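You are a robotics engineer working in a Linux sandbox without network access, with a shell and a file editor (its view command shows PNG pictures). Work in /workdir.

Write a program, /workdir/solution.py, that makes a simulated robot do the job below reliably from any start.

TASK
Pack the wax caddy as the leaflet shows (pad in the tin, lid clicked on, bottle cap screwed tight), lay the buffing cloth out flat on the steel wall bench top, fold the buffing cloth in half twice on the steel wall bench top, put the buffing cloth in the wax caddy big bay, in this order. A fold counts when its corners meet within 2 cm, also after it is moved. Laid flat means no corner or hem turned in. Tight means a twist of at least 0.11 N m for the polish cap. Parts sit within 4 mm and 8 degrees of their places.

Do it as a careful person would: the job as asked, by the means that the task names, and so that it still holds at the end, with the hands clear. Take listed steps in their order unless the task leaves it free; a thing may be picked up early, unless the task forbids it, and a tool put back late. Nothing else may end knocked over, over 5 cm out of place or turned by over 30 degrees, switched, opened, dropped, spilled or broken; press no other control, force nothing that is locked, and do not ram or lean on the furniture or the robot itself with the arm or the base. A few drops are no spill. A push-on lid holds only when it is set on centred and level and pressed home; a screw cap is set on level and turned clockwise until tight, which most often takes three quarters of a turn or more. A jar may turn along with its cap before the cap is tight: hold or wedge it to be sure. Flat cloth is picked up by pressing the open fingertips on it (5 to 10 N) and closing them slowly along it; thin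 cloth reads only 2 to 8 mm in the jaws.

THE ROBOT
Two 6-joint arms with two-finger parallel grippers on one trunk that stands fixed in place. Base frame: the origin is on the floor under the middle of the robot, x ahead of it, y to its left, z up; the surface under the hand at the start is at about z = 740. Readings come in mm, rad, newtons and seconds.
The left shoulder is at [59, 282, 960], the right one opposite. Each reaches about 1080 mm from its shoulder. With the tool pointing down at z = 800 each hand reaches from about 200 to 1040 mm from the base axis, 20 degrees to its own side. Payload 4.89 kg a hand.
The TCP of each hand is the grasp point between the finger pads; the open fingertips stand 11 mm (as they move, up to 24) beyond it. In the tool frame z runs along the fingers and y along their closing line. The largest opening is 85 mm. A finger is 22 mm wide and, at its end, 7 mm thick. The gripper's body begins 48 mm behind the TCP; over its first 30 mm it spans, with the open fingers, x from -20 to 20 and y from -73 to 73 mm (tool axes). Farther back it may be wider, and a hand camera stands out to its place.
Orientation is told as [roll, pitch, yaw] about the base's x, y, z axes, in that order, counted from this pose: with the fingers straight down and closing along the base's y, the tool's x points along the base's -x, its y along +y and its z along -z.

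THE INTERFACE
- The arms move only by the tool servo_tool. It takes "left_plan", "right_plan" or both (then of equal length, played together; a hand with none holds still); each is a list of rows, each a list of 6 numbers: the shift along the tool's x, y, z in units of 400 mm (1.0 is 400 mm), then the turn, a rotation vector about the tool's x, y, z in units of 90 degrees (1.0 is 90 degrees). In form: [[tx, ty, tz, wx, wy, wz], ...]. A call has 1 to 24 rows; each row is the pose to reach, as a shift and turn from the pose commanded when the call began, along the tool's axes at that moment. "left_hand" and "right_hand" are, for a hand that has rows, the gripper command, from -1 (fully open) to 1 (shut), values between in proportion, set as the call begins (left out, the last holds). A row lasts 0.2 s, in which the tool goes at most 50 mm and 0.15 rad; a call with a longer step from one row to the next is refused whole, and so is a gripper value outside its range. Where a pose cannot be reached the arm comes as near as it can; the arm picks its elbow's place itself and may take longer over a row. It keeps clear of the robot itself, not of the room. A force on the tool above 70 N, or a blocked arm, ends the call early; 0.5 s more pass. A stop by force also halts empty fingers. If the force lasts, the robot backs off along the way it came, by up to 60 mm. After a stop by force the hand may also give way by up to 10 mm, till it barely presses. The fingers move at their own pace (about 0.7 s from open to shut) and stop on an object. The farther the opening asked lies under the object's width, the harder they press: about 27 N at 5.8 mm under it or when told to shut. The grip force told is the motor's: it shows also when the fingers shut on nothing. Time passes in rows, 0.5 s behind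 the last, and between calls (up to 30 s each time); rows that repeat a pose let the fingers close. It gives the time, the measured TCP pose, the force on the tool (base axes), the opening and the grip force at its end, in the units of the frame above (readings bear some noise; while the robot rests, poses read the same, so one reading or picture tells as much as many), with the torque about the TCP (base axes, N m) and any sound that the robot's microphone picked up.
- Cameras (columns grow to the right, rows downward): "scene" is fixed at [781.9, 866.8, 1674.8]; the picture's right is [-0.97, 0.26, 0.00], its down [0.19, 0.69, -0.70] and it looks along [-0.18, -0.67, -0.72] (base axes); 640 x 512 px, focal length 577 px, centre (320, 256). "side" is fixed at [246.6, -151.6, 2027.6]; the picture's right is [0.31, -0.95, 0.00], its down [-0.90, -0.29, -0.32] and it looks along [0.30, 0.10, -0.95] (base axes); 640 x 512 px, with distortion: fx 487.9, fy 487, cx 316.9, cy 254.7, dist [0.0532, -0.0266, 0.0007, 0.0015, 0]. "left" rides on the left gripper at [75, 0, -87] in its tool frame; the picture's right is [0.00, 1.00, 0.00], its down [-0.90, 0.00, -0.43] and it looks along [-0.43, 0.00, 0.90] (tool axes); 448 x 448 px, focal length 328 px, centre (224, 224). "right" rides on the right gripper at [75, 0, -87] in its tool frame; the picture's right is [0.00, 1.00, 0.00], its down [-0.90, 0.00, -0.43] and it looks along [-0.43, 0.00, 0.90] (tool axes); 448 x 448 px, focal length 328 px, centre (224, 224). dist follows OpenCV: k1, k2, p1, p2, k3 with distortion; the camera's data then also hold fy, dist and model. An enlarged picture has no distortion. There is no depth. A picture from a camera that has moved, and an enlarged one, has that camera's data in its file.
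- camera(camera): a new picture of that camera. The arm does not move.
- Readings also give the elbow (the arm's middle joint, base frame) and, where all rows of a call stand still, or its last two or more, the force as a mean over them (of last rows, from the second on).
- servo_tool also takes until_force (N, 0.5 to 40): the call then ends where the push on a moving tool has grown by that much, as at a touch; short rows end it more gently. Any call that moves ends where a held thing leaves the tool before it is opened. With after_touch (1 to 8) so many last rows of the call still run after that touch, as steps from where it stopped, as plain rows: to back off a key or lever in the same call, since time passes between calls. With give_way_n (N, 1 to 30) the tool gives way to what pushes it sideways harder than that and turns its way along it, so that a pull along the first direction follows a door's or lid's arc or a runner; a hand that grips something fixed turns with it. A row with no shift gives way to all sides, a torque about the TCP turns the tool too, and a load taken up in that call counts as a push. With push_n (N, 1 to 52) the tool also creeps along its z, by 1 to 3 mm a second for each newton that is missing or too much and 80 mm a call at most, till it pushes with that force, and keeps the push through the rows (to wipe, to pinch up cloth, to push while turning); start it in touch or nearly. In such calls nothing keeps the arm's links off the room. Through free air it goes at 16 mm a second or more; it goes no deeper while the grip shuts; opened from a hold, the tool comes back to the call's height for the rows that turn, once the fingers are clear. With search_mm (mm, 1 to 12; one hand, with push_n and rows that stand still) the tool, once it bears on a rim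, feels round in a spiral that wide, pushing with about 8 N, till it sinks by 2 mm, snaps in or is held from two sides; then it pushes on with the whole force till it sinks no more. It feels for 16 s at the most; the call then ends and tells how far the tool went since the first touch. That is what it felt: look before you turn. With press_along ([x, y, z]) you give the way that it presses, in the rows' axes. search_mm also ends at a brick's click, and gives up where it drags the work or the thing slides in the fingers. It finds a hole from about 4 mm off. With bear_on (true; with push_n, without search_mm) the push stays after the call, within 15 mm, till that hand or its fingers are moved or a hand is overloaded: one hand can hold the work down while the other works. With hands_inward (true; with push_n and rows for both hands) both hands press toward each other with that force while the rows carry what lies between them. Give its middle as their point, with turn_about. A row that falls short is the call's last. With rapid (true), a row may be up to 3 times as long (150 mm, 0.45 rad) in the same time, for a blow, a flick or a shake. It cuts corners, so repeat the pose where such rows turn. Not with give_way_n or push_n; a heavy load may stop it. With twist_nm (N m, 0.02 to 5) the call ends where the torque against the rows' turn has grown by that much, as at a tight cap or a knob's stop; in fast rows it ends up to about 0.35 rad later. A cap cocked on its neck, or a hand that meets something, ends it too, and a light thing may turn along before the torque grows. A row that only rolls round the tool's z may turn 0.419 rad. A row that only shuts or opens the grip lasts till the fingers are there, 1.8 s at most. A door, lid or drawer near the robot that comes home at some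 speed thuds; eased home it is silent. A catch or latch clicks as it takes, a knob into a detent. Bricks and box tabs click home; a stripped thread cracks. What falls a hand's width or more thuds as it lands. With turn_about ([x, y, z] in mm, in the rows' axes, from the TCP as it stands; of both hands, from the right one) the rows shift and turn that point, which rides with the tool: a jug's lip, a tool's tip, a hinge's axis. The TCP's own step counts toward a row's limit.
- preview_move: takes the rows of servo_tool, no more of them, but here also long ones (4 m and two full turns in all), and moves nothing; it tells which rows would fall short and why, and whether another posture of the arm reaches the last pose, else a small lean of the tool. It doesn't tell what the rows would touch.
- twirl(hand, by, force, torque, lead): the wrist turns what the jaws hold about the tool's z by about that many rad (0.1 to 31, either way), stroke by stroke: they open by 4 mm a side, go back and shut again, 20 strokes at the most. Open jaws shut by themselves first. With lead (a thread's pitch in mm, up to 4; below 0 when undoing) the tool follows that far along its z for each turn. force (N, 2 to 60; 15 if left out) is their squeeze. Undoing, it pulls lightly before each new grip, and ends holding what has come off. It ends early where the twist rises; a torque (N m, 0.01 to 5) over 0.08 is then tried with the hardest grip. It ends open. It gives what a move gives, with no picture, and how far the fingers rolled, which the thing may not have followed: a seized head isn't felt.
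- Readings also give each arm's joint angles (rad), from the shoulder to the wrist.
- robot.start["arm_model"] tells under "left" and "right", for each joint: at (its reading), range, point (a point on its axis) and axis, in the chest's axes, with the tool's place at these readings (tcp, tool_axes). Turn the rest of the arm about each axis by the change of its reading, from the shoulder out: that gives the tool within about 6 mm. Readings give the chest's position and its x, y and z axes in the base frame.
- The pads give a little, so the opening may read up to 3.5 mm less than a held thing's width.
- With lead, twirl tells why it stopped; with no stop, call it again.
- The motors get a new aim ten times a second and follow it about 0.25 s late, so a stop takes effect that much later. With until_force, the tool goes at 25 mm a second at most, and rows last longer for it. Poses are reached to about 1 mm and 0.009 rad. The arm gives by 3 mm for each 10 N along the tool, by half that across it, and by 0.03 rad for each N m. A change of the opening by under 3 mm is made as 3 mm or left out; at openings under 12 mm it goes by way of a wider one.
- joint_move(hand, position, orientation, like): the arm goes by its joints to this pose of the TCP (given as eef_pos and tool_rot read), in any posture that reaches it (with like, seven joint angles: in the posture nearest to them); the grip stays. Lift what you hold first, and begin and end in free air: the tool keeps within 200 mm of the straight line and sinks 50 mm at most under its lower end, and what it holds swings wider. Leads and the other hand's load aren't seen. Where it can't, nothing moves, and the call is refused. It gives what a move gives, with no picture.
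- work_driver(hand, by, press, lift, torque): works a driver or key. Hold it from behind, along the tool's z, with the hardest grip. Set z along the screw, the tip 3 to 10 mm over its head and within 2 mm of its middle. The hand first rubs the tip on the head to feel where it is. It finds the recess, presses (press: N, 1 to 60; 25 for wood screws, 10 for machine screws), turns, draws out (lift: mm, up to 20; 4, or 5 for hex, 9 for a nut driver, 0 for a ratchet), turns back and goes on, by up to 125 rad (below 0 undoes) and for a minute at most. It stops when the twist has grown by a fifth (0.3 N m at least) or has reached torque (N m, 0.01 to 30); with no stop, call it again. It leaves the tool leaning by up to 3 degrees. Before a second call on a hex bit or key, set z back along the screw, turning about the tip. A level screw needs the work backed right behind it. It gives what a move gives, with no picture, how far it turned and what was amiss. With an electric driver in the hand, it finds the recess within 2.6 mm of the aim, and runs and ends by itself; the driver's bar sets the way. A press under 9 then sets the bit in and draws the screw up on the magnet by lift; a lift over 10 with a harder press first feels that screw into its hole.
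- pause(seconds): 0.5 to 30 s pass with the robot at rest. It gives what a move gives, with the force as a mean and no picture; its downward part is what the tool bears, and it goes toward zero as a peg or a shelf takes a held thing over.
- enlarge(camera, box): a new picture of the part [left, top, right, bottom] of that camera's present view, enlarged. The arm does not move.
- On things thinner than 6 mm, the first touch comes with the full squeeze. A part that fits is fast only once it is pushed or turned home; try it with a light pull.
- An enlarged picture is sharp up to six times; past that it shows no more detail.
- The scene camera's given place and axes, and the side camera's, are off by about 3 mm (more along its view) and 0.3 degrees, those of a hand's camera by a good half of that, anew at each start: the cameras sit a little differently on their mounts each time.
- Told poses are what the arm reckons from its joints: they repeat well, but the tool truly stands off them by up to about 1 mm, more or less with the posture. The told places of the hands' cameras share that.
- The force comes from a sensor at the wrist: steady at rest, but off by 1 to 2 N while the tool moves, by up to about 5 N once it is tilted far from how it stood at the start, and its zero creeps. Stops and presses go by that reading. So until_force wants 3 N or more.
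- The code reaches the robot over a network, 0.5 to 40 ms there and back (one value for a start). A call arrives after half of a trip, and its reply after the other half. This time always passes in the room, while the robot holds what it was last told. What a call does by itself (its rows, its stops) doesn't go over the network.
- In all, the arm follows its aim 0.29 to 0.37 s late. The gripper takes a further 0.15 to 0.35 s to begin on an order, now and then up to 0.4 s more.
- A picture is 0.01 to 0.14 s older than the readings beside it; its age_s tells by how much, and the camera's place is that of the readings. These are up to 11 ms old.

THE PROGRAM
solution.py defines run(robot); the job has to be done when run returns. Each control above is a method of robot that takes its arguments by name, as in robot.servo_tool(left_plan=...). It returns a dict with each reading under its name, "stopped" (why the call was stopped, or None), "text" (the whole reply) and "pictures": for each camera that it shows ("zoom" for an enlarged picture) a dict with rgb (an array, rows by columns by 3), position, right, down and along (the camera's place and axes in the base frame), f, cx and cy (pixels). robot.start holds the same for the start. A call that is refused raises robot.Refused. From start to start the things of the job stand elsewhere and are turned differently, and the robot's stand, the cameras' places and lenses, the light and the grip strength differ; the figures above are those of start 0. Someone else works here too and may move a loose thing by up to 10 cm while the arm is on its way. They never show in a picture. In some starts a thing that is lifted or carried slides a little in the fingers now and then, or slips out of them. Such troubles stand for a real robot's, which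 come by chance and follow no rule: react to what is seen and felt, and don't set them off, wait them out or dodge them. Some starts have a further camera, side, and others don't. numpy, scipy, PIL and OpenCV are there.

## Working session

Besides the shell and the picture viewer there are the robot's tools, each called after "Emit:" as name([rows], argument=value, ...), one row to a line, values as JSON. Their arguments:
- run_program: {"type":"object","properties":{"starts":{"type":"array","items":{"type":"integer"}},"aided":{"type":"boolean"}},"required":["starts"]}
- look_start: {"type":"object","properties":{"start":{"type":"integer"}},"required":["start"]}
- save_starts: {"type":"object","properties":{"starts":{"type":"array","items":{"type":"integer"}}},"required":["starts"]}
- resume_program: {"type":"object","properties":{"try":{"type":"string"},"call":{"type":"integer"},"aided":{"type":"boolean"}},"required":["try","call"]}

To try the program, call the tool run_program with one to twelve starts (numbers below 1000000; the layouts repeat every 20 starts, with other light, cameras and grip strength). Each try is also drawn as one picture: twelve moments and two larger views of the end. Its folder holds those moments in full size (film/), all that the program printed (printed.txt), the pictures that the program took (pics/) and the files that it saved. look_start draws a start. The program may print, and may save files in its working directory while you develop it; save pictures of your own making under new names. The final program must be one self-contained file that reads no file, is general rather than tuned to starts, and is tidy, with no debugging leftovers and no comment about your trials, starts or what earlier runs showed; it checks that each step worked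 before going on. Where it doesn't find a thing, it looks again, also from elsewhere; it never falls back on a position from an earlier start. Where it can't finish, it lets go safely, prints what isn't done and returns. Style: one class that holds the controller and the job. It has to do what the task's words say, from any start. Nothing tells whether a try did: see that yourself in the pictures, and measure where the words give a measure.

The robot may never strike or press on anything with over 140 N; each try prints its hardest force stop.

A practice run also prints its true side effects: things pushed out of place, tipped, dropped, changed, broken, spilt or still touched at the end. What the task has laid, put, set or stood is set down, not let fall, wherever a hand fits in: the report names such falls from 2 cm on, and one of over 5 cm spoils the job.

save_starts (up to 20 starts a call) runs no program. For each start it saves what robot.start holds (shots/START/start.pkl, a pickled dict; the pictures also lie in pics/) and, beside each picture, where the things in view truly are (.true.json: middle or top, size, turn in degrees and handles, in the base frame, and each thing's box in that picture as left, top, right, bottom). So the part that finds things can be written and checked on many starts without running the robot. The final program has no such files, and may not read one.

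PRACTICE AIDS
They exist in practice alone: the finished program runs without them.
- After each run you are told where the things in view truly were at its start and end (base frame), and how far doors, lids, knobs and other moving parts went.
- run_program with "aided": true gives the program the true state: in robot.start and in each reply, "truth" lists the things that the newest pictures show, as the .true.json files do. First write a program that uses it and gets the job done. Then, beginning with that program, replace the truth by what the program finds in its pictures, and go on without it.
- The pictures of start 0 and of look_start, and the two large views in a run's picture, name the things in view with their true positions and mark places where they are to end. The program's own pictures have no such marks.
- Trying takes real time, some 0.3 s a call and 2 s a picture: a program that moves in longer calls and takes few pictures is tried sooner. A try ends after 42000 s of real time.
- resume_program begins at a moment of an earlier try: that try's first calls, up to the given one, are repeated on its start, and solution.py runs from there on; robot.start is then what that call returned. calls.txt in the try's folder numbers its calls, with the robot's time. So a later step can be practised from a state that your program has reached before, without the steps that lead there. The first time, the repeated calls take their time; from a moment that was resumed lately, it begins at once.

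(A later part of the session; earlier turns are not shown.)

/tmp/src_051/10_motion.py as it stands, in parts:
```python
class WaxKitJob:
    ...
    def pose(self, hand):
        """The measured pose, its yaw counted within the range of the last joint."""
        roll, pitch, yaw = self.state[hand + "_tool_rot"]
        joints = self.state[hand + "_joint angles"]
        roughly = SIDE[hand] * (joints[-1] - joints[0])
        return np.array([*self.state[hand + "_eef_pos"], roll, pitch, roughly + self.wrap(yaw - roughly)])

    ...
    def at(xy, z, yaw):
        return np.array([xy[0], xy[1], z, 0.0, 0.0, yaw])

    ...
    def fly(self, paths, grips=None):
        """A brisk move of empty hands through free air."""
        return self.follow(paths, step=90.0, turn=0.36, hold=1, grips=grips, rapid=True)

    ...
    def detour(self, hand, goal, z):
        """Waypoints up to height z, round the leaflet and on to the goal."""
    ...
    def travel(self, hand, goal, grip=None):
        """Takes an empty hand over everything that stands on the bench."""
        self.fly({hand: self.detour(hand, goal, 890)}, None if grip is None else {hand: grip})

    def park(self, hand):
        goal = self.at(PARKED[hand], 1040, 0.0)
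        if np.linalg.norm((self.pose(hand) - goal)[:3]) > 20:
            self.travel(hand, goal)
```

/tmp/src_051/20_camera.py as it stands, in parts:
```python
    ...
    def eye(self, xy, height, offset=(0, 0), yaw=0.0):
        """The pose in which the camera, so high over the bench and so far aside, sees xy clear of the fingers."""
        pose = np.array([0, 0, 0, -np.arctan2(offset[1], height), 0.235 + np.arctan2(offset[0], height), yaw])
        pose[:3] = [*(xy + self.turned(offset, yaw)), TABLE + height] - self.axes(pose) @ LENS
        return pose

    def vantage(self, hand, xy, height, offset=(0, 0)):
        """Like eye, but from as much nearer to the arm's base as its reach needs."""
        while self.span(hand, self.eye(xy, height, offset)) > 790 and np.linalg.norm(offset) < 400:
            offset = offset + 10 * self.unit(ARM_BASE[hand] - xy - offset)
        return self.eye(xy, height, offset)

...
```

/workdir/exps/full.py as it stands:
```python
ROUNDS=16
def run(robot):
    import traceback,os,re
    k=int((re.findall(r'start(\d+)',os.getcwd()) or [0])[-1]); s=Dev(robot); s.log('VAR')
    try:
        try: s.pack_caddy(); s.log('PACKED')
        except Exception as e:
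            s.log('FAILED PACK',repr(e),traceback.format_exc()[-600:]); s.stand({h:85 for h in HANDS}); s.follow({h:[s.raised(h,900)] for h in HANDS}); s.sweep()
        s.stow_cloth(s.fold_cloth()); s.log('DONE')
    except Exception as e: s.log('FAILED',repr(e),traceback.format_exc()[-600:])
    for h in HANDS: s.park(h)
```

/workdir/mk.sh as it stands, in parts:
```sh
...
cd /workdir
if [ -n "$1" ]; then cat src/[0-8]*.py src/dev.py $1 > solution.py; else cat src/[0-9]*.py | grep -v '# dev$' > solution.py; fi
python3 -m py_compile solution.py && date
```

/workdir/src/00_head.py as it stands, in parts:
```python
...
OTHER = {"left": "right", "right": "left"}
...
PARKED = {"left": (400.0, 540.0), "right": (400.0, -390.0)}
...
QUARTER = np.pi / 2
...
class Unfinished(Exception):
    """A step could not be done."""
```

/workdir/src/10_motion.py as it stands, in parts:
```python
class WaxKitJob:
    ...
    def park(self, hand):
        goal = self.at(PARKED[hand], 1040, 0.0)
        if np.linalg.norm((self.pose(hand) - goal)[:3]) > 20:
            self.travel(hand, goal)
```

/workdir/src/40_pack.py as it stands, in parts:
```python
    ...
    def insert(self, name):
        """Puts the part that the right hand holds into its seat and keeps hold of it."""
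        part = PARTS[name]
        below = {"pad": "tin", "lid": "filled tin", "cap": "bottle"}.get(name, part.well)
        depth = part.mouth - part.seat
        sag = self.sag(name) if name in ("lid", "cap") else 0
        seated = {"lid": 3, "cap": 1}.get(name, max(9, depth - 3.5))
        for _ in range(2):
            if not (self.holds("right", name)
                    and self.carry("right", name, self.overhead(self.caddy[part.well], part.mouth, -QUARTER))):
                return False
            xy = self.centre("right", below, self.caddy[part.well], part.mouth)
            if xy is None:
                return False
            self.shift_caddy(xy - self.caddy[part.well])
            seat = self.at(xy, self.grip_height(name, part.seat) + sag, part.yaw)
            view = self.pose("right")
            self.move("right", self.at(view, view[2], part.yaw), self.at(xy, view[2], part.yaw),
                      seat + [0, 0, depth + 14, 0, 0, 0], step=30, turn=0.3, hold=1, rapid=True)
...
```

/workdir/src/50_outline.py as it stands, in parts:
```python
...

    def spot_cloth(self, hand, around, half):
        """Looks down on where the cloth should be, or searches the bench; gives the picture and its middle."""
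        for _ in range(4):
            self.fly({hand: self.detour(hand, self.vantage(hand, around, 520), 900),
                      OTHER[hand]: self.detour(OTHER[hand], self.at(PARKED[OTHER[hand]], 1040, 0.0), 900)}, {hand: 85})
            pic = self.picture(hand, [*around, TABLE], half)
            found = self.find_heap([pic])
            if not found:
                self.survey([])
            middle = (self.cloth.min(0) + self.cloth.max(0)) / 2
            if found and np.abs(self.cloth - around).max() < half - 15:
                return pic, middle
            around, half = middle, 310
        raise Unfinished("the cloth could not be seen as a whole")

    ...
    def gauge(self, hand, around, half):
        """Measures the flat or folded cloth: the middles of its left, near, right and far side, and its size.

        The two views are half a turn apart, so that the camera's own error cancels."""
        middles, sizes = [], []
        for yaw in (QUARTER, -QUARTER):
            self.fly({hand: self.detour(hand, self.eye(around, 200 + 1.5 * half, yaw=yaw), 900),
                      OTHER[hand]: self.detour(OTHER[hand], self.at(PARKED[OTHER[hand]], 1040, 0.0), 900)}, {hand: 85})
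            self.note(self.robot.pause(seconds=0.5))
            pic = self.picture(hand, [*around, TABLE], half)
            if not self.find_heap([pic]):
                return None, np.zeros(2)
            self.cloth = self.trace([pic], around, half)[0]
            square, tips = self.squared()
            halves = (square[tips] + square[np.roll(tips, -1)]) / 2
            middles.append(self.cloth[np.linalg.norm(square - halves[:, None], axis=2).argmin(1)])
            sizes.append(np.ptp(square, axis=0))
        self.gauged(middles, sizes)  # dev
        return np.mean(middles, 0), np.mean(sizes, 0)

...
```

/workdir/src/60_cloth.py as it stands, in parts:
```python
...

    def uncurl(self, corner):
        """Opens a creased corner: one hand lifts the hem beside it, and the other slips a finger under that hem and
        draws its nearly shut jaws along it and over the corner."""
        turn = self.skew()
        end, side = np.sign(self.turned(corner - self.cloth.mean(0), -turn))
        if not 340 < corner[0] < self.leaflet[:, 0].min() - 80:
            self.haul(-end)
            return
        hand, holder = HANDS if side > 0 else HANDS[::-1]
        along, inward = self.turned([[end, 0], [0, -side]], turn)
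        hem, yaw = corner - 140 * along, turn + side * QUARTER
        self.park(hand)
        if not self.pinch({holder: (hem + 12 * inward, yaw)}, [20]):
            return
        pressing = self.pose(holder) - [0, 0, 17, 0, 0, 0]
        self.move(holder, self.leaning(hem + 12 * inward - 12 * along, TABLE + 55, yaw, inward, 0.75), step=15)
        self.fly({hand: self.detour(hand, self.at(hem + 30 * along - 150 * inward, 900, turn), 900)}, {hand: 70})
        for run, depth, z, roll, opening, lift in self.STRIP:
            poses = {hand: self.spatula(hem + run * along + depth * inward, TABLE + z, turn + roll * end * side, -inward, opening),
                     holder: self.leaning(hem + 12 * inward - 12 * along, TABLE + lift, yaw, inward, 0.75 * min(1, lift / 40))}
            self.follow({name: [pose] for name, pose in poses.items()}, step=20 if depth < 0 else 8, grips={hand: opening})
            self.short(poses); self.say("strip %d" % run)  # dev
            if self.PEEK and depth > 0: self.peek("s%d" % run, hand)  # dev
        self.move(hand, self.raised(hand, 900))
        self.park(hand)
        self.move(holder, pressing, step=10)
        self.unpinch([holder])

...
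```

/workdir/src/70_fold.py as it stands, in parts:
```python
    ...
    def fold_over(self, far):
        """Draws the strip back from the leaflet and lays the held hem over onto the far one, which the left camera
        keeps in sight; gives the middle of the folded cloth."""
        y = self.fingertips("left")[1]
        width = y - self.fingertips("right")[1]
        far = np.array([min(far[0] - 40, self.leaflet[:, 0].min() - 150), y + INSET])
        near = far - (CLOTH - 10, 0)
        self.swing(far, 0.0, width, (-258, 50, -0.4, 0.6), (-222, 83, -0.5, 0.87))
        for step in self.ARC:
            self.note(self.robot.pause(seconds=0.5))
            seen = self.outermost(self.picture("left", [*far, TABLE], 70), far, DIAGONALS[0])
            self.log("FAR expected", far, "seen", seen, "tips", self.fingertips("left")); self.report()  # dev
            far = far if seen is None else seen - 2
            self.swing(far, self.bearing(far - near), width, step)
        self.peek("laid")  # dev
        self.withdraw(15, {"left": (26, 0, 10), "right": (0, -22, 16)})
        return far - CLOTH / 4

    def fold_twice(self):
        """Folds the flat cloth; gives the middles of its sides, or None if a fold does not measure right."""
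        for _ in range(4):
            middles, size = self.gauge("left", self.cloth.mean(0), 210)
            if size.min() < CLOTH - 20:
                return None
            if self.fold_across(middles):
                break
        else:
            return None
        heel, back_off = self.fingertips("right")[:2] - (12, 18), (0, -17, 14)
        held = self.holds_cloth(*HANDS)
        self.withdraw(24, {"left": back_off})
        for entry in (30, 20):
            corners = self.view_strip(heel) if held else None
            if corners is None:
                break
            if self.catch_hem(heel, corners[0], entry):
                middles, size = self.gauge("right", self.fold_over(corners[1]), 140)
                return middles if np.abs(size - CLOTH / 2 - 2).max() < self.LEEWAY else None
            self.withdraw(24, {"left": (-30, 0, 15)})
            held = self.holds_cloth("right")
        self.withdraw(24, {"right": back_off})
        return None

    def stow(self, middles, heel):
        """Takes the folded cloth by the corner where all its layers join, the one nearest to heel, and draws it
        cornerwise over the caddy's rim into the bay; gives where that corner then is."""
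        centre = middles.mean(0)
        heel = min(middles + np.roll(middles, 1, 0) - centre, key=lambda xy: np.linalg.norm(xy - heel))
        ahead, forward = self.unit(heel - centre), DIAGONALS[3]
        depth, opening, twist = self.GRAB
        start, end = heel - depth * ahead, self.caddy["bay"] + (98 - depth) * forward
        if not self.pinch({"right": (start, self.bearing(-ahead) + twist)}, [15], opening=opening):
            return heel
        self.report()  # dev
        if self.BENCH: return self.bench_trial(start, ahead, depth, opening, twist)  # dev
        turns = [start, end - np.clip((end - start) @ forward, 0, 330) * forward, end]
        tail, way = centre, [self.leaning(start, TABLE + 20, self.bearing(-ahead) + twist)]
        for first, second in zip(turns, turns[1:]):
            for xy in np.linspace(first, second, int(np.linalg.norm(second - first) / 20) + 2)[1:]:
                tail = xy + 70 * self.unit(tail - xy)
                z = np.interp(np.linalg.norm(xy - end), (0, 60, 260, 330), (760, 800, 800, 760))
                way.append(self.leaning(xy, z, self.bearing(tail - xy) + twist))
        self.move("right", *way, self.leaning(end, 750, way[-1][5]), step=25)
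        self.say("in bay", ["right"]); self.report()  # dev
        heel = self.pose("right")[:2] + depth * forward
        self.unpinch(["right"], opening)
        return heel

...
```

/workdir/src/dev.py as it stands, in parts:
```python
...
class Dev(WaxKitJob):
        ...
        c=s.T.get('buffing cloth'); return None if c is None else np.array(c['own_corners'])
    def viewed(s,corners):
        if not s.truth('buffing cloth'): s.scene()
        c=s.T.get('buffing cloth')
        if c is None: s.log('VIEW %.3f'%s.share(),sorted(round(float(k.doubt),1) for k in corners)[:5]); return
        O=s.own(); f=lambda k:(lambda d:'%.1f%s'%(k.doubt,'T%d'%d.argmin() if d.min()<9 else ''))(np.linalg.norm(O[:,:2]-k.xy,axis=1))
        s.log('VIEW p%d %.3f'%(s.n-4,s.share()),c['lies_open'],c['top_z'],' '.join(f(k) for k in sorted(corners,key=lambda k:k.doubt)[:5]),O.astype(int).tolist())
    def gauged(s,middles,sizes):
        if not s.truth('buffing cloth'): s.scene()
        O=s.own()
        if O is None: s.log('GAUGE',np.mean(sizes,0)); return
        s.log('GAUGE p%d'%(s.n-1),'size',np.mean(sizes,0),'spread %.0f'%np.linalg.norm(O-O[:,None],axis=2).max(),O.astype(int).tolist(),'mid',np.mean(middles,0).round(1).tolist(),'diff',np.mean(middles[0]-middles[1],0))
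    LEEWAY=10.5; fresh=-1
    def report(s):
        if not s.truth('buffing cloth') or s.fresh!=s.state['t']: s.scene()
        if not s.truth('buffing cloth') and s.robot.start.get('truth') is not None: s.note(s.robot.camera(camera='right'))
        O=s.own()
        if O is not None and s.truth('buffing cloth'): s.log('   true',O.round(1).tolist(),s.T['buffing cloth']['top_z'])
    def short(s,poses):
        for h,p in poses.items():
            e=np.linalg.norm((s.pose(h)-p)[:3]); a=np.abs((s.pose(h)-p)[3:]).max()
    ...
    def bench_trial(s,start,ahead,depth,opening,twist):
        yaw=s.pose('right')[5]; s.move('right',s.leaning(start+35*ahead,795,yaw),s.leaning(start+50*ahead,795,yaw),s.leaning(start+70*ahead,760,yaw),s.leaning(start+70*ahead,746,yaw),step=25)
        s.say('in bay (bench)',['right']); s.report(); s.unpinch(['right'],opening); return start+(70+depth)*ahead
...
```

View /workdir/m1.png

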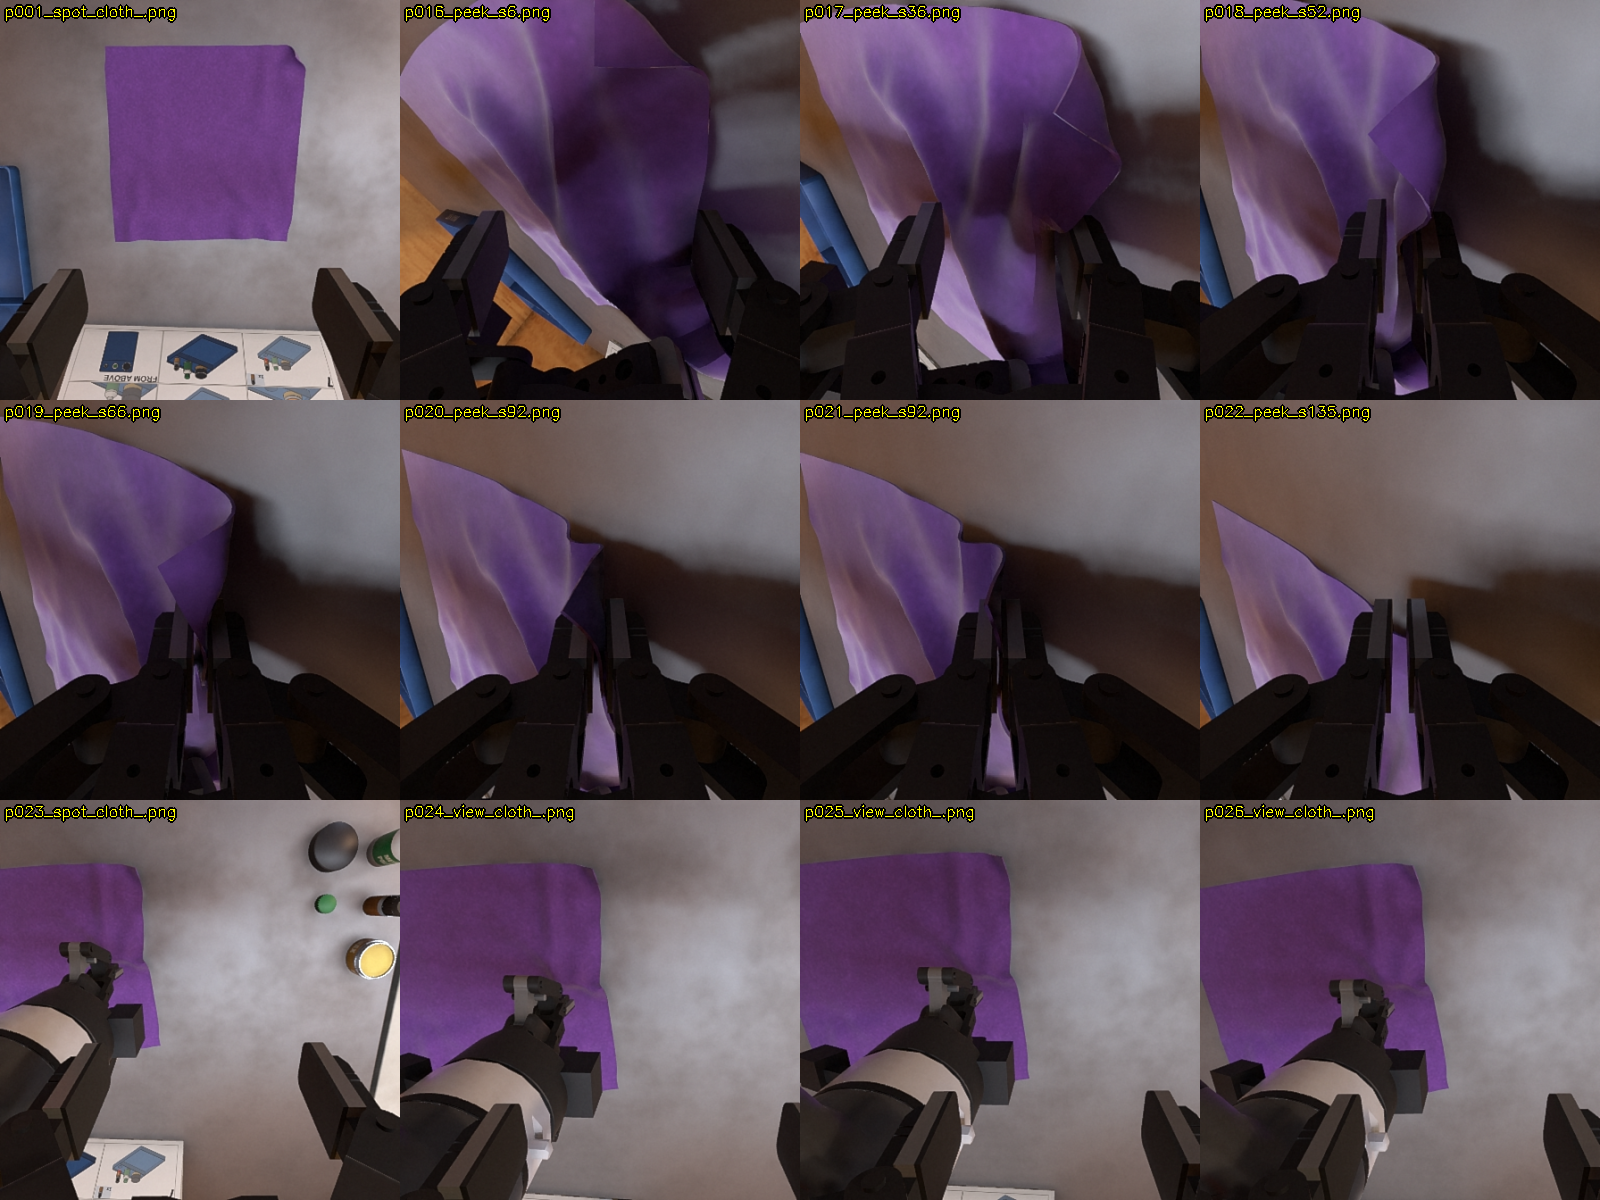

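```bash
cd /workdir && cp -r src /tmp/src_055 && python3 - <<'EOF'
import re
def sub(f,a,b,n=1):
    s=open(f).read(); assert s.count(a)>=1,(f,a); open(f,'w').write(s.replace(a,b) if n==0 else s.replace(a,b,n))
sub('src/50_outline.py','''            self.fly({hand: self.detour(hand, self.vantage(hand, around, 520), 900),
                      OTHER[hand]: self.detour(OTHER[hand], self.at(PARKED[OTHER[hand]], 1040, 0.0), 900)}, {hand: 85})
''','''            self.look_from(hand, self.vantage(hand, around, 520))
''')
sub('src/50_outline.py','''            self.fly({hand: self.detour(hand, self.eye(around, 200 + 1.5 * half, yaw=yaw), 900),
                      OTHER[hand]: self.detour(OTHER[hand], self.at(PARKED[OTHER[hand]], 1040, 0.0), 900)}, {hand: 85})
''','''            self.look_from(hand, self.eye(around, 200 + 1.5 * half, yaw=yaw))
''')
sub('src/50_outline.py','''    def spot_cloth(self''','''    def look_from(self, hand, pose):
        """Clears the other hand away and takes this one, opened, to a viewing pose."""
        self.park(OTHER[hand])
        self.fly({hand: self.detour(hand, pose, 900)}, {hand: 85})

    def spot_cloth(self''')
sub('src/10_motion.py','''        if np.linalg.norm((self.pose(hand) - goal)[:3]) > 20:
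            self.travel(hand, goal)
''','''        for _ in range(2):
            if np.linalg.norm((self.pose(hand) - goal)[:3]) > 20:
                self.travel(hand, goal)
''')
sub('src/60_cloth.py' if 'def uncurl' in open('src/60_cloth.py').read() else 'src/70_fold.py','''        hem, yaw = corner - 140 * along, turn + side * QUARTER
''','''        hem = self.cloth[np.linalg.norm(self.cloth - corner + 140 * along, axis=1).argmin()]
        yaw = turn + side * QUARTER
''')
sub('src/60_cloth.py','''        for run, depth, z, roll, opening, lift in self.STRIP:
''','''        for run, depth, z, roll, opening, lift in (
                (6, -40, 50, 0.6, 70, 55), (6, -12, 12, 0.6, 70, 55), (6, 24, 12, 0.6, 70, 55),
                (36, 24, 9, 0.2, 44, 50), (52, 25, 8, 0, 12, 32), (66, 26, 8, 0, 5, 20),
                (92, 26, 8, 0, 5, 14), (92, 26, 8, 0, 0, 14), (135, 26, 8, 0, 6, 14)):
''')
sub('src/70_fold.py','for step in self.ARC:','for step in ((-137, 141, -0.1, QUARTER), (-70, 111, 0.3, 2.0), (-36, 62, 0.5, 2.35), (-16, 15, 0.6, 2.7)):')
sub('src/70_fold.py','< self.LEEWAY else','< 10.5 else')
sub('src/70_fold.py','depth, opening, twist = self.GRAB','depth, opening = 23, 56')
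sub('src/70_fold.py',' + twist)',')',0)
sub('src/70_fold.py','        if self.BENCH: return self.bench_trial(start, ahead, depth, opening, twist)  # dev\n','')
s=open('src/70_fold.py').read(); s=re.sub(r'        if not self.BRISK:.*\n','',s); open('src/70_fold.py','w').write(s)
sub('src/dev.py','''    def viewed(s,corners):
''','''    def viewed(s,corners):
        if time.time()-s.T0>s.LIMIT: raise Unfinished('dev time limit')
''')
sub('src/dev.py','    LEEWAY=10.5; fresh=-1','    LIMIT=4000; fresh=-1')
EOF
diff /tmp/src_055/70_fold.py src/70_fold.py; grep -n "self\.[A-Z][A-Z]" src/[0-9]*.py | grep -v '# dev'; ./mk.sh exps/full.py; sed -n 1,40p mock2.py
```

```text
19d18
<         if not self.BRISK: self.abreast([(np.mean(ends, 0), TABLE + 155, turn, yaws), *way((280, 155, 0), (255, 122, 0), (190, 114, 0.2), (110, 59, 0.7), (25, 25, 1), (0, 14, 1))], width, step=25); self.say("fold1 laid"); return True  # dev
88c87
<         for step in self.ARC:
---
>         for step in ((-137, 141, -0.1, QUARTER), (-70, 111, 0.3, 2.0), (-36, 62, 0.5, 2.35), (-16, 15, 0.6, 2.7)):
117c116
<                 return middles if np.abs(size - CLOTH / 2 - 2).max() < self.LEEWAY else None
---
>                 return middles if np.abs(size - CLOTH / 2 - 2).max() < 10.5 else None
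129c128
<         depth, opening, twist = self.GRAB
---
>         depth, opening = 23, 56
131c130
<         if not self.pinch({"right": (start, self.bearing(-ahead) + twist)}, [15], opening=opening):
---
>         if not self.pinch({"right": (start, self.bearing(-ahead))}, [15], opening=opening):
134d132
<         if self.BENCH: return self.bench_trial(start, ahead, depth, opening, twist)  # dev
136c134
<         tail, way = centre, [self.leaning(start, TABLE + 20, self.bearing(-ahead) + twist)]
---
>         tail, way = centre, [self.leaning(start, TABLE + 20, self.bearing(-ahead))]
141c139
<                 way.append(self.leaning(xy, z, self.bearing(tail - xy) + twist))
---
>                 way.append(self.leaning(xy, z, self.bearing(tail - xy)))
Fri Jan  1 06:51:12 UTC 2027
"""smoke test: mock robot, vision of parts by truth, cloth pictures replayed from run 014"""
import sys,inspect,random
src=open('/workdir/mock.py').read().split("os.makedirs")[0]; exec(src)
sys.path.insert(0,'/workdir'); from off import load,TRUE
os.makedirs('/tmp/mock',exist_ok=True); os.chdir('/tmp/mock'); os.system('rm -f *')
ns=runpy.run_path('/workdir/solution.py'); J=ns['WaxKitJob']; g=J.pose.__globals__
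r=Robot(0); T={t['name']:t for t in r.st['truth']}
SEQ=sys.argv[1].split(',') if len(sys.argv)>1 else ['0/a0','0/b','0/c0','0/d0','1/c1','1/c2','1/d2']; GS=['1/d2','1/f1','1/f2','1/f3']; st={'v':-1,'i':0,'g':-1}
def picture(s,hand,around=None,half=None):
    fn=[f.function for f in inspect.stack()[1:4]]
    if 'spot_cloth' in fn: st['v']+=1; st['i']=0
    if 'spot_cloth' in fn or 'view_cloth' in fn:
        st['i']+=1; return load('/workdir/runs/014_start%s_%d'%(SEQ[min(st['v'],len(SEQ)-1)],st['i']-1))
    if 'gauge' in fn: st['g']+=1; return load('/workdir/runs/014_start%s_0'%GS[min(3,st['g']//2)])
    return load('/workdir/runs/014_start0/a0_0')
J.picture=picture
def survey(s,names):
    c=np.array(T['wax caddy']['centre'][:2]); s.caddy={k:c+v for k,v in g['CADDY'].items()}
    L=T['leaflet']; s.leaflet=np.array(L['centre'][:2])+s.turned([[-96.5,-210],[-96.5,210]],np.radians(L['yaw']+90))
    C=np.array(T['buffing cloth']['corners'])[:,:2]; s.cloth=np.vstack([np.linspace(C[i],C[(i+1)%4],150) for i in range(4)])
    for n in names: s.loose[n]=np.array(T[TRUE[n]]['centre'][:2])
J.survey=survey
def fit(s,pic,name,xy,z): s.last=1; return np.array([*xy,10.])
J.fit_circle=fit
J.find_part=lambda s,v,n,lo,hi:np.array(T[TRUE[n]]['centre'][:2])
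GG={'n':0}
def gauge(s,hand,around,half):
    n=GG['n']; GG['n']+=1
    sz=np.array([(297,297),(152,152),(152,152)][min(n,2)],float); c=np.array(s.work if n<2 else s.caddy['bay'])+(3,2)
    if n==0: c=c+(30,20)
    s.fly({hand: s.detour(hand, s.eye(c, 400, yaw=-np.pi/2), 900)})
    C=c+np.array([[1,1],[-1,1],[-1,-1],[1,-1]])*sz/2; s.cloth=np.vstack([np.linspace(C[i],C[(i+1)%4],150) for i in range(4)])
    return (C+np.roll(C,-1,0))/2,sz
J.gauge=gauge
J.outermost=lambda s,p,a,w:np.array(a,float)
_sp=J.spot_cloth
J.spot_cloth=lambda s,h,a,half: _sp(s,h,a,half) if h=='left' else (None,a)
_so=r.servo_tool
def servo(**k):
    if k.get('until_force')==3: k={a:([[v*.1 for v in row] for row in b] if a.endswith('plan') else b) for a,b in k.items()}
```

```bash
cd /workdir && cat src/30_scene.py src/40_pack.py
```

```text
    # ------------------------------------------------- finding the parts and the caddy

    @staticmethod
    def roundness(colours, radius):
        """For each point of a plan, how much of the circle round it (radius in cells) is an edge."""
        shade = cv2.GaussianBlur(np.log(colours + 25), (0, 0), 0.8)
        along_x, along_y = np.gradient(shade, axis=(0, 1))
        strength = (along_x ** 2 + along_y ** 2).sum(-1) + 0.004
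        fields = [(along_x ** 2 - along_y ** 2).sum(-1) / strength, 2 * (along_x * along_y).sum(-1) / strength]
        x, y = np.mgrid[-int(radius + 4):int(radius + 4) + 1, -int(radius + 4):int(radius + 4) + 1]
        ring = np.exp(-(np.hypot(x, y) - radius) ** 2 / 2)
        kernels = [ring * wave(2 * np.arctan2(y, x)) / ring.sum() for wave in (np.cos, np.sin)]
        return sum(cv2.filter2D(np.nan_to_num(field), -1, kernel) for field, kernel in zip(fields, kernels))

    def likeness(self, pic, name, points, z, pitch):
        """For each point, how well the circle of this thing, seen at height z, fits there."""
        radius, colour = CIRCLES[name][:2]
        colours = self.sample(pic, points, z)
        size = 2 * int(0.55 * radius / pitch) + 1
        inside = cv2.blur(np.nan_to_num(self.tint(colours, colour)), (size, size))
        hidden = cv2.blur(np.isnan(colours[..., 0]).astype(np.float32), (2 * size, 2 * size)) > 0.12
        return np.where(hidden, np.nan, self.roundness(colours, radius / pitch) * inside)

    def find_part(self, views, name, low, high):
        """Where several views agree that the part stands, or None."""
        points = self.grid(low, high, 1.8)
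        z = TABLE + PARTS[name].height - CIRCLES[name][2]
        score = self.mean_seen([self.likeness(pic, name, points, z, 1.8) for pic in views], 2)
        for other, xy in self.loose.items():
            if other != name:
                score[np.linalg.norm(points - xy, axis=-1) < PARTS[other].width / 2 + 12] = 0
        back = self.turned(self.unit(self.leaflet[1] - self.leaflet[0]), -QUARTER)
        score[((points - self.leaflet[0]) @ back > 0) & (points[..., 1] < self.leaflet[1, 1] + 20)] = 0
        self.last = score, points  # dev
        return points.reshape(-1, 2)[score.argmax()] if score.max() > (0.28 if name == "bottle" else 0.4) else None

    def find_caddy(self, views):
        points = self.grid((300, -750), (1050, 50), 2.0)
        blue = self.mean_seen([self.tint(self.sample(pic, points, 770), "blue") for pic in views])
        border = points[tuple(self.outline(cv2.blur(blue, (3, 3)) > 0.6).T)]
        if len(border) < 300:
            return False
        middle, sides, angle = cv2.minAreaRect(border.astype(np.float32))
        self.last = sides  # dev
        angle = self.wrap(np.radians(angle) + QUARTER * (sides[0] < sides[1]), np.pi)
        if np.abs(np.sort(sides) - (222, 300)).max() > 14:
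            return False
        self.caddy = {name: middle + self.turned(place, angle) for name, place in CADDY.items()}
        return True

    def find_leaflet(self, views):
        """The lower edge of the leaflet: a line 420 mm long on the bench, brighter behind than before."""
        best = 0.3
        for angle in np.radians(np.arange(-16, 17, 2)):
            points = self.turned(self.grid((-230, -600), (230, 600), 3.0), angle) + (800, 0)
            steps = []
            for pic in views:
                colours = self.sample(pic, points, TABLE + 1)
                behind, before = np.roll(colours, -2, 0), np.roll(colours, 2, 0)
                rise = np.log((behind[..., 0] + 25) / (before[..., 0] + 25))
                steps.append(np.tanh(8 * rise) * self.tint(behind, "white"))
            score = cv2.blur(self.mean_seen(steps, 2), (140, 2))[4:-4, 70:-70]
            if score.max() > best:
                best, middle = score.max(), points[4:-4, 70:-70].reshape(-1, 2)[score.argmax()]
                self.leaflet = middle + self.turned([[0, -210], [0, 210]], angle)
        self.last = best  # dev
        return best > 0.3

    def find_heap(self, views):
        points = self.grid((200, -600), (1050, 700), 2.0)
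        purple = self.mean_seen([self.tint(self.sample(pic, points, TABLE + 10), "purple") for pic in views])
        border = points[tuple(self.outline(purple > 0.4).T)]
        if len(border) > 100:
            self.cloth = border
        return len(border) > 100

    def fit_circle(self, pic, name, xy, z):
        """The middle and radius of the thing's circle near xy in a close picture, or None."""
        radius = CIRCLES[name][0]
        points = self.grid(xy - radius - 22, xy + radius + 22, 0.7)
        score = np.nan_to_num(self.likeness(pic, name, points, z, 0.7))
        score[np.linalg.norm(points - xy, axis=-1) > 16] = 0
        self.last = score.max()  # dev
        if score.max() < 0.15:
            return None
        circle = np.array([*points.reshape(-1, 2)[score.argmax()], radius])
        rays = np.stack([wave(np.linspace(0, 2 * np.pi, 120, endpoint=False)) for wave in (np.cos, np.sin)], -1)
        for band in (1.8, 1.0):
            radii = circle[2] + np.arange(-band - 0.6, band + 0.6, 0.1)
            shade = np.log(self.sample(pic, circle[:2] + rays[:, None] * radii[:, None], z) + 25)
            slope = np.linalg.norm(ndimage.gaussian_filter(shade, (0.7, 1.5, 0), (0, 1, 0)), axis=-1)[:, 6:-6]
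            seen = np.isfinite(slope).all(1)
            edge = circle[:2] + rays[seen] * radii[6:-6][slope[seen].argmax(1), None]
            circle = least_squares(lambda c: np.linalg.norm(edge - c[:2], axis=1) - c[2], circle,
                                   loss="cauchy", f_scale=0.2).x
        return circle

    def centre(self, hand, name, xy, top):
        """Measures where a round thing under the hand's camera is; None if it is not there."""
        self.note(self.robot.pause(seconds=0.5))
        z = top - CIRCLES[name][2]
        circle = self.fit_circle(self.picture(hand, [*xy, z], 52), name, xy, z)
        self.log("centre", name, xy, circle, round(float(self.last), 2), self.true_at(name))  # dev
        if circle is None:
            return None
        return circle[:2] - self.turned(self.lens_error[hand], self.pose(hand)[5])

    def calibrate(self):
        """Finds how the right camera sits: its error changes sign when the hand turns half round."""
        seen = []
        for yaw in (QUARTER, -QUARTER):
            self.travel("right", self.overhead(self.caddy["middle well"], 760, yaw))
            seen.append(self.centre("right", "middle well", self.caddy["middle well"], 760))
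        if any(xy is None for xy in seen) or np.linalg.norm(seen[0] - seen[1]) > 12:
            return False
        self.lens_error["right"] += self.turned((seen[0] - seen[1]) / 2, -QUARTER)
        self.shift_caddy((seen[0] + seen[1]) / 2 - self.caddy["middle well"])
        return True

    def shift_caddy(self, shift):
        self.caddy = {name: xy + shift for name, xy in self.caddy.items()}

    def survey(self, names):
        """Looks over the whole bench with both hand cameras for the fixed things and these parts."""
        for height in (520, 470, 580):
            self.fly({hand: self.detour(hand, self.at(PARKED[hand], 1100, 0.0), 900) for hand in HANDS},
                     dict.fromkeys(HANDS, 85))
            views = []
            for x, y in ((420, 480), (680, 480), (680, 320), (420, 320), (420, 140), (680, 140)):
                self.fly({"left": [self.eye((x, y), height, (-40, 0))],
                          "right": [self.eye((x, y - 530), height, (-40, 0))]})
                views += [self.picture(hand) for hand in HANDS]
            if self.find_caddy(views) and self.find_leaflet(views) and self.find_heap(views):
                break
        else:
            raise Unfinished("the caddy, the leaflet or the cloth was not found")
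        for name in names:
            self.update_part(views, name, (230, -560), (920, 640))
        self.log("survey", self.caddy["bay"], self.leaflet.ravel(), self.loose)  # dev

    def update_part(self, views, name, low, high):
        xy = self.find_part(views, name, low, high)
        self.loose.pop(name, None)
        if xy is not None:
            self.loose[name] = xy

    def look_again(self, hand, name):
        """Looks from three sides for a part that is not where it was thought to be."""
        self.say("look again " + name, [hand])  # dev
        xy = self.loose[name]
        views = []
        for offset in ((-170, 0), (-70, -110), (-70, 110)):
            self.travel(hand, self.eye(xy, 440, offset), 85)
            views.append(self.picture(hand))
        self.update_part(views, name, xy - 200, xy + 200)
        self.log("found", self.loose.get(name), self.T.get(TRUE[name]))  # dev

    # ------------------------------------------------------------ handling parts

    def obstacles(self, skip=None):
        """Upright cylinders (x, y, radius, top) round what stands on the bench."""
        found = [[*xy, PARTS[name].width / 2, TABLE + PARTS[name].height]
                 for name, xy in self.loose.items() if name != skip]
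        found += [[*self.caddy[part.well], part.width / 2, part.seat + part.height]
                  for part in map(PARTS.get, self.packed)]
        found += [[*xy, 8, TABLE + 35] for xy in self.cloth[::8] if skip != "cloth"]
        found += [[*(self.caddy["bay"] + (x, y)), 8, 770]
                  for x in range(-105, 186, 29) for y in range(-105, 106, 21) if abs(x) > 104 or abs(y) > 104]
        back = self.turned(self.unit(self.leaflet[1] - self.leaflet[0]), -QUARTER)
        found += [[*(foot + back * depth), 8, TABLE + 20 + depth * 2.75]
                  for foot in np.linspace(*self.leaflet, 30) for depth in range(0, 100, 12)]
        return np.array(found)

    def gaps(self, pose, opening, obstacles, load=None):
        """The level and the upright gaps between the parts of an upright hand and the obstacles."""
        hand = [[0, 0, 42, 48], [-80, 0, 28, 62], [42, 0, 22, 62], [0, 0, 65, 150]]
        for side in (-1, 1):
            hand += [[0, side * (opening / 2 + 2), 11, -24], [0, side * (opening / 2 + 13), 14, 12],
                     [0, side * (40 + opening / 6), 20, 35]]
        if load:
            hand.append([0, 0, PARTS[load].width / 2, -self.grip_height(load, 0)])
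        hand = np.array(hand, float)
        apart = np.linalg.norm(pose[:2] + self.turned(hand[:, None, :2], pose[5]) - obstacles[:, :2], axis=2)
        return apart - hand[:, 2:3] - obstacles[:, 2], pose[2] + hand[:, 3:] - obstacles[:, 3]

    def free_pose(self, hand, pose_at, opening, skip, wish):
        """Of the poses that pose_at gives for each yaw, one that is clear, in reach and near the wished yaw."""
        obstacles = self.obstacles(skip)

        def merit(pose):
            return (min(25, np.maximum(*self.gaps(pose, opening, obstacles)).min()) - 3 * abs(pose[5] - wish)
                    - max(0, self.stretch(hand, pose) - REACH - 30)
                    - 100 * max(0, abs(pose[5] - self.heading(hand, pose)) - 2.6))
        return max((pose_at(yaw) for yaw in np.radians(np.arange(-135, 136, 15))), key=merit)

    def holds(self, hand, name):
        return abs(self.opening(hand) - PARTS[name].width + 2) < 4.5

    def grip_height(self, name, foot):
        return foot + PARTS[name].bite + self.tip(PARTS[name].width)

    def pick(self, hand, name):
        """Takes a part from where it was last seen; False if it is not there or not held."""
        part = PARTS[name]
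        top, opening = TABLE + part.height, part.width + 16
        wish = -QUARTER if hand == "right" else self.heading(hand, self.loose[name])
        view = self.free_pose(hand, lambda yaw: self.overhead(self.loose[name], top, yaw), opening, name, wish)
        self.travel(hand, view, opening)
        xy = self.centre(hand, name, self.loose[name], top)
        if xy is None:
            return False
        self.loose[name] = xy
        height = self.grip_height(name, TABLE)
        grasp = self.free_pose(hand, lambda yaw: self.at(xy, height, yaw), opening, name, view[5])
        self.move(hand, self.at(xy, view[2], grasp[5]), self.at(xy, top + 15 + self.tip(opening), grasp[5]), hold=1)
        z = top - CIRCLES[name][2]
        if self.fit_circle(self.picture(hand, [*xy, z], 52), name, xy, z) is None:
            return False
        self.move(hand, grasp, step=5, until_force=5)
        if self.pose(hand)[2] > grasp[2] + 5:
            return False
        self.stand({hand: 0})
        self.say("gripped " + name + self.in_hand(hand, name), [hand])  # dev
        if self.holds(hand, name):
            self.move(hand, self.raised(hand, grasp[2] + 14), step=10)
        else:
            self.stand({hand: opening})
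        return self.holds(hand, name)

    def carry(self, hand, name, goal):
        """Brings the held part to the goal, no higher than what is in the way asks; False if it is lost."""
        corners = [self.pose(hand), *self.detour(hand, goal, 0)]
        path = np.array([row for start, end in zip(corners, corners[1:])
                         for row in [start, *self.between({hand: start}, {hand: end}, 30, 0.3)[hand][:-1]]] + [goal])
        obstacles = self.obstacles(name)
        needed = []
        for pose in path:
            level, upright = self.gaps(self.at(pose, 0, pose[5]), PARTS[name].width, obstacles, name)
            needed.append(np.max(18 - upright[level < 18], initial=self.grip_height(name, TABLE + 14)))
        needed[-1] = max(needed[-1], goal[2])
        rows = np.arange(len(path))
        path[:, 2] = (np.array(needed) - 20 * np.maximum(0, np.abs(rows - rows[:, None]) - 1)).max(1)
        reply = self.move(hand, *path, goal, step=40, turn=0.32, hold=1, rapid=True, slips=0)
        self.say("carried %s top %d" % (name, path[:, 2].max()), [hand])  # dev
        self.loose[name] = self.pose(hand)[:2]
        return self.holds(hand, name) and not reply["stopped"]

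    def lower(self, hand, pose):
        """Sinks gently toward the pose till the held part bears; tells how far above the pose that is."""
        self.move(hand, pose - [0, 0, 3, 0, 0, 0], step=2.5, until_force=4)
        self.say("lowered gap %.1f" % (self.pose(hand)[2] - pose[2]), [hand])  # dev
        return self.pose(hand)[2] - pose[2]

    def let_go(self, hand, name, margin=6):
        """Takes the load off the held part, opens a little and rises."""
        load = self.force(hand)[2]
        if load > 6:
            self.move(hand, self.pose(hand) + [0, 0, 0.3 * (load - 3), 0, 0, 0])
        self.stand({hand: PARTS[name].width + margin})
        self.move(hand, self.pose(hand) + [0, 0, PARTS[name].height - PARTS[name].bite + 12, 0, 0, 0], step=15)

    def free_spot(self, name):
        """A clear place on the bench that both hands reach."""
        obstacles = self.obstacles(name)

        def merit(xy):
            gap = (np.linalg.norm(obstacles[:, :2] - xy, axis=1) - obstacles[:, 2]).min()
            return (min(gap, 115) - 0.05 * np.linalg.norm(xy - self.loose[name]) - max(0, 340 - xy[0])
                    - sum(max(0, self.stretch(hand, xy) - REACH + 110) for hand in HANDS))
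        return max(self.caddy["bay"] + self.grid((-270, 215), (60, 520), 15).reshape(-1, 2), key=merit)

    def set_down(self, hand, name):
        """Stands the held part on a clear place of the bench."""
        spot = self.free_spot(name)
        rest = self.free_pose(hand, lambda yaw: self.at(spot, self.grip_height(name, TABLE), yaw),
                              PARTS[name].width + 10, name, self.pose(hand)[5])
        if self.carry(hand, name, rest + [0, 0, 16, 0, 0, 0]):
            self.lower(hand, rest)
            self.let_go(hand, name, 10)
        elif self.holds(hand, name):
            raise Unfinished(f"the hand was stopped while it carried the {name}")
        else:
            self.look_again(hand, name)

    def uncover(self, xy):
        """Draws the cloth a little away from a point."""
        middle = self.cloth.mean(0)
        away = self.unit(middle - xy)
        yaw = self.wrap(self.bearing(away), np.pi)
        self.park("right")
        if self.pinch({"left": (middle + 15 * away, yaw)}, [20]):
            self.move("left", self.raised("left", 785), self.at(middle + 80 * away, 785, yaw), step=15)
            self.stand({"left": 45})
        self.move("left", self.raised("left", 880))

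    def fetch(self, name):
        """Ends with the part in the right hand; the left one brings it nearer if need be."""
        pulls = 0
        for _ in range(10):
            if name not in self.loose:
                self.survey([name])
            xy = self.loose.get(name, self.cloth.mean(0) - 100)
            covered = np.linalg.norm(self.cloth - xy, axis=1).min() < PARTS[name].width / 2 + 2
            if pulls < 2 and (covered or name not in self.loose):
                self.log("uncover", name, xy)  # dev
                self.uncover(xy)
                self.loose.pop(name, None)
                pulls += 1
            if name not in self.loose:
                continue
            hand = "right" if self.stretch("right", xy) < REACH else "left"
            self.park(OTHER[hand])
            if not self.pick(hand, name):
                self.look_again(hand, name)
            elif hand == "left":
                self.set_down(hand, name)
            else:
                return
        raise Unfinished(f"the {name} could not be found or picked up")

    # ------------------------------------------------------------------- packing

    def sag(self, name):
        """How far the held part has slid down (or up) in the fingers, felt on the floor of the bay."""
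        floor = self.at(self.caddy["bay"], self.grip_height(name, 744), self.pose("right")[5])
        if not self.carry("right", name, floor + [0, 0, 18, 0, 0, 0]):
            return 0.0
        sag = self.lower("right", floor)
        self.move("right", self.pose("right") + [0, 0, 25, 0, 0, 0], step=15)
        return sag

    def insert(self, name):
        """Puts the part that the right hand holds into its seat and keeps hold of it."""
        part = PARTS[name]
        below = {"pad": "tin", "lid": "filled tin", "cap": "bottle"}.get(name, part.well)
        depth = part.mouth - part.seat
        sag = self.sag(name) if name in ("lid", "cap") else 0
        seated = {"lid": 3, "cap": 1}.get(name, max(9, depth - 3.5))
        for _ in range(2):
            if not (self.holds("right", name)
                    and self.carry("right", name, self.overhead(self.caddy[part.well], part.mouth, -QUARTER))):
                return False
            xy = self.centre("right", below, self.caddy[part.well], part.mouth)
            if xy is None:
                return False
            self.shift_caddy(xy - self.caddy[part.well])
            seat = self.at(xy, self.grip_height(name, part.seat) + sag, part.yaw)
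            view = self.pose("right")
            self.move("right", self.at(view, view[2], part.yaw), self.at(xy, view[2], part.yaw),
                      seat + [0, 0, depth + 14, 0, 0, 0], step=30, turn=0.3, hold=1, rapid=True)
            gap = self.lower("right", seat)
            if gap < seated or not self.holds("right", name):
                return self.holds("right", name)
            self.play({"right": [self.pose("right")] * 2}, push_n=10, search_mm=4)
            self.say("searched gap %.1f" % (self.pose("right")[2] - seat[2]), ["right"])  # dev
            if self.pose("right")[2] - seat[2] < min(max(gap - depth + 5, 3), seated):
                return self.holds("right", name)
            if name == "cap":
                self.move("right", self.pose("right") + [0, 0, 1, 0, 0, 0.2])
            self.move("right", self.raised("right", seat[2] + depth + 20), step=8)
        return False

    def sits(self, name):
        """Tells whether the part is seen in its place."""
        part = PARTS[name]
        top = part.seat + part.height
        self.fly({"right": [self.raised("right", 880), self.at(self.caddy[part.well] - (0, 65), 880, self.pose("right")[5]),
                            self.overhead(self.caddy[part.well], top, -QUARTER)]})
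        xy = self.centre("right", name, self.caddy[part.well], top)
        return xy is not None and np.linalg.norm(xy - self.caddy[part.well]) < 7

    def pack(self, name):
        for _ in range(4):
            self.fetch(name)
            if not self.insert(name):
                if self.holds("right", name):
                    self.set_down("right", name)
                    self.survey([name])
                else:
                    self.look_again("right", name)
                continue
            if name == "cap":
                self.screw(self.pose("right")[5] - self.heading("right", self.pose("right")) + 2.6, 7)
            self.let_go("right", name)
            if self.sits(name):
                self.packed.append(name)
                del self.loose[name]
                return
            self.look_again("right", name)
        raise Unfinished(f"the {name} would not go into its place")

    def touch_top(self, name, top, yaw):
        """Rests the shut fingertips of the right hand on the top of a packed part."""
        xy, view = self.caddy[PARTS[name].well], self.pose("right")
        self.fly({"right": [self.at(view, max(view[2], top + 45), yaw), self.at(xy, top + 45, yaw)]}, {"right": 0})
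        self.move("right", self.at(xy, top + 33, yaw))
        self.move("right", self.at(xy, top + 20, yaw), step=2.5, until_force=4)

    def press_lid(self):
        """Presses the lid till it clicks; a lid that takes the hardest push and lies low is home too."""
        self.touch_top("lid", 800, PARTS["lid"].yaw)
        for push in (30, 48):
            clicked = "heard: snap" in self.stand({"right": 0}, rows=6, push_n=push)["text"]
            self.say("pressed lid", ["right"])  # dev
            if clicked:
                break
        low = self.pose("right")[2] < 824
        self.move("right", self.raised("right", 860), step=10)
        if not (clicked or low):
            raise Unfinished("the lid did not click on")

    def screw(self, by, push):
        """Turns the pressing right hand clockwise, easing off what pushes it sideways; gives the twist."""
        ease = np.clip(0.15 * self.force("right")[:2], -1.5, 1.5)
        self.move("right", self.pose("right") + [*ease, 0, 0, 0, -by], push_n=push)
        self.log("screwed %.2f" % self.pose("right")[5], self.state["right_wrist_torque"][2], self.force("right"))  # dev
        return self.state["right_wrist_torque"][2]

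    def tighten_cap(self):
        """Turns the started cap with the fingertips, whose push keeps the bottle from turning along."""
        for _ in range(3):
            self.touch_top("cap", 841, self.heading("right", self.caddy["middle well"]) + 2.7)
            self.stand({"right": 0}, rows=3, push_n=48)
            twists = [0.0]
            while len(twists) < 14 and sum(twists[-2:]) < 0.36:
                twists.append(self.screw(0.41, 48))
            self.move("right", self.raised("right", 890), step=10)
            if sum(twists[-2:]) >= 0.36:
                return
        raise Unfinished("the cap did not come tight")

    def pack_caddy(self):
        self.survey(PARTS)
        if not self.calibrate():
            self.survey([])
            self.calibrate()
        for name in PARTS:
            self.pack(name)
            if name == "lid":
                self.press_lid()
            if name == "cap":
                self.tighten_cap()
```

```bash
cd /workdir && timeout 200 python3 mock2.py 2>&1 | tail -5; grep -c . /tmp/mock/log.txt; grep -n "FAILED\|DONE\|Error" /tmp/mock/log.txt | cut -c1-300; cp -r src /tmp/src_056
```

```text
joint7 right 3.01 [600.6, -29.6, 823.9]
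joint7 right 3.28 [619.4, -32.0, 774.3]
joint7 right 3.28 [619.4, -32.0, 774.3]
joint7 right 3.25 [619.4, -54.0, 870.3]
mock ok 302 calls 468 s
128
128:[   6 463.9] DONE
```

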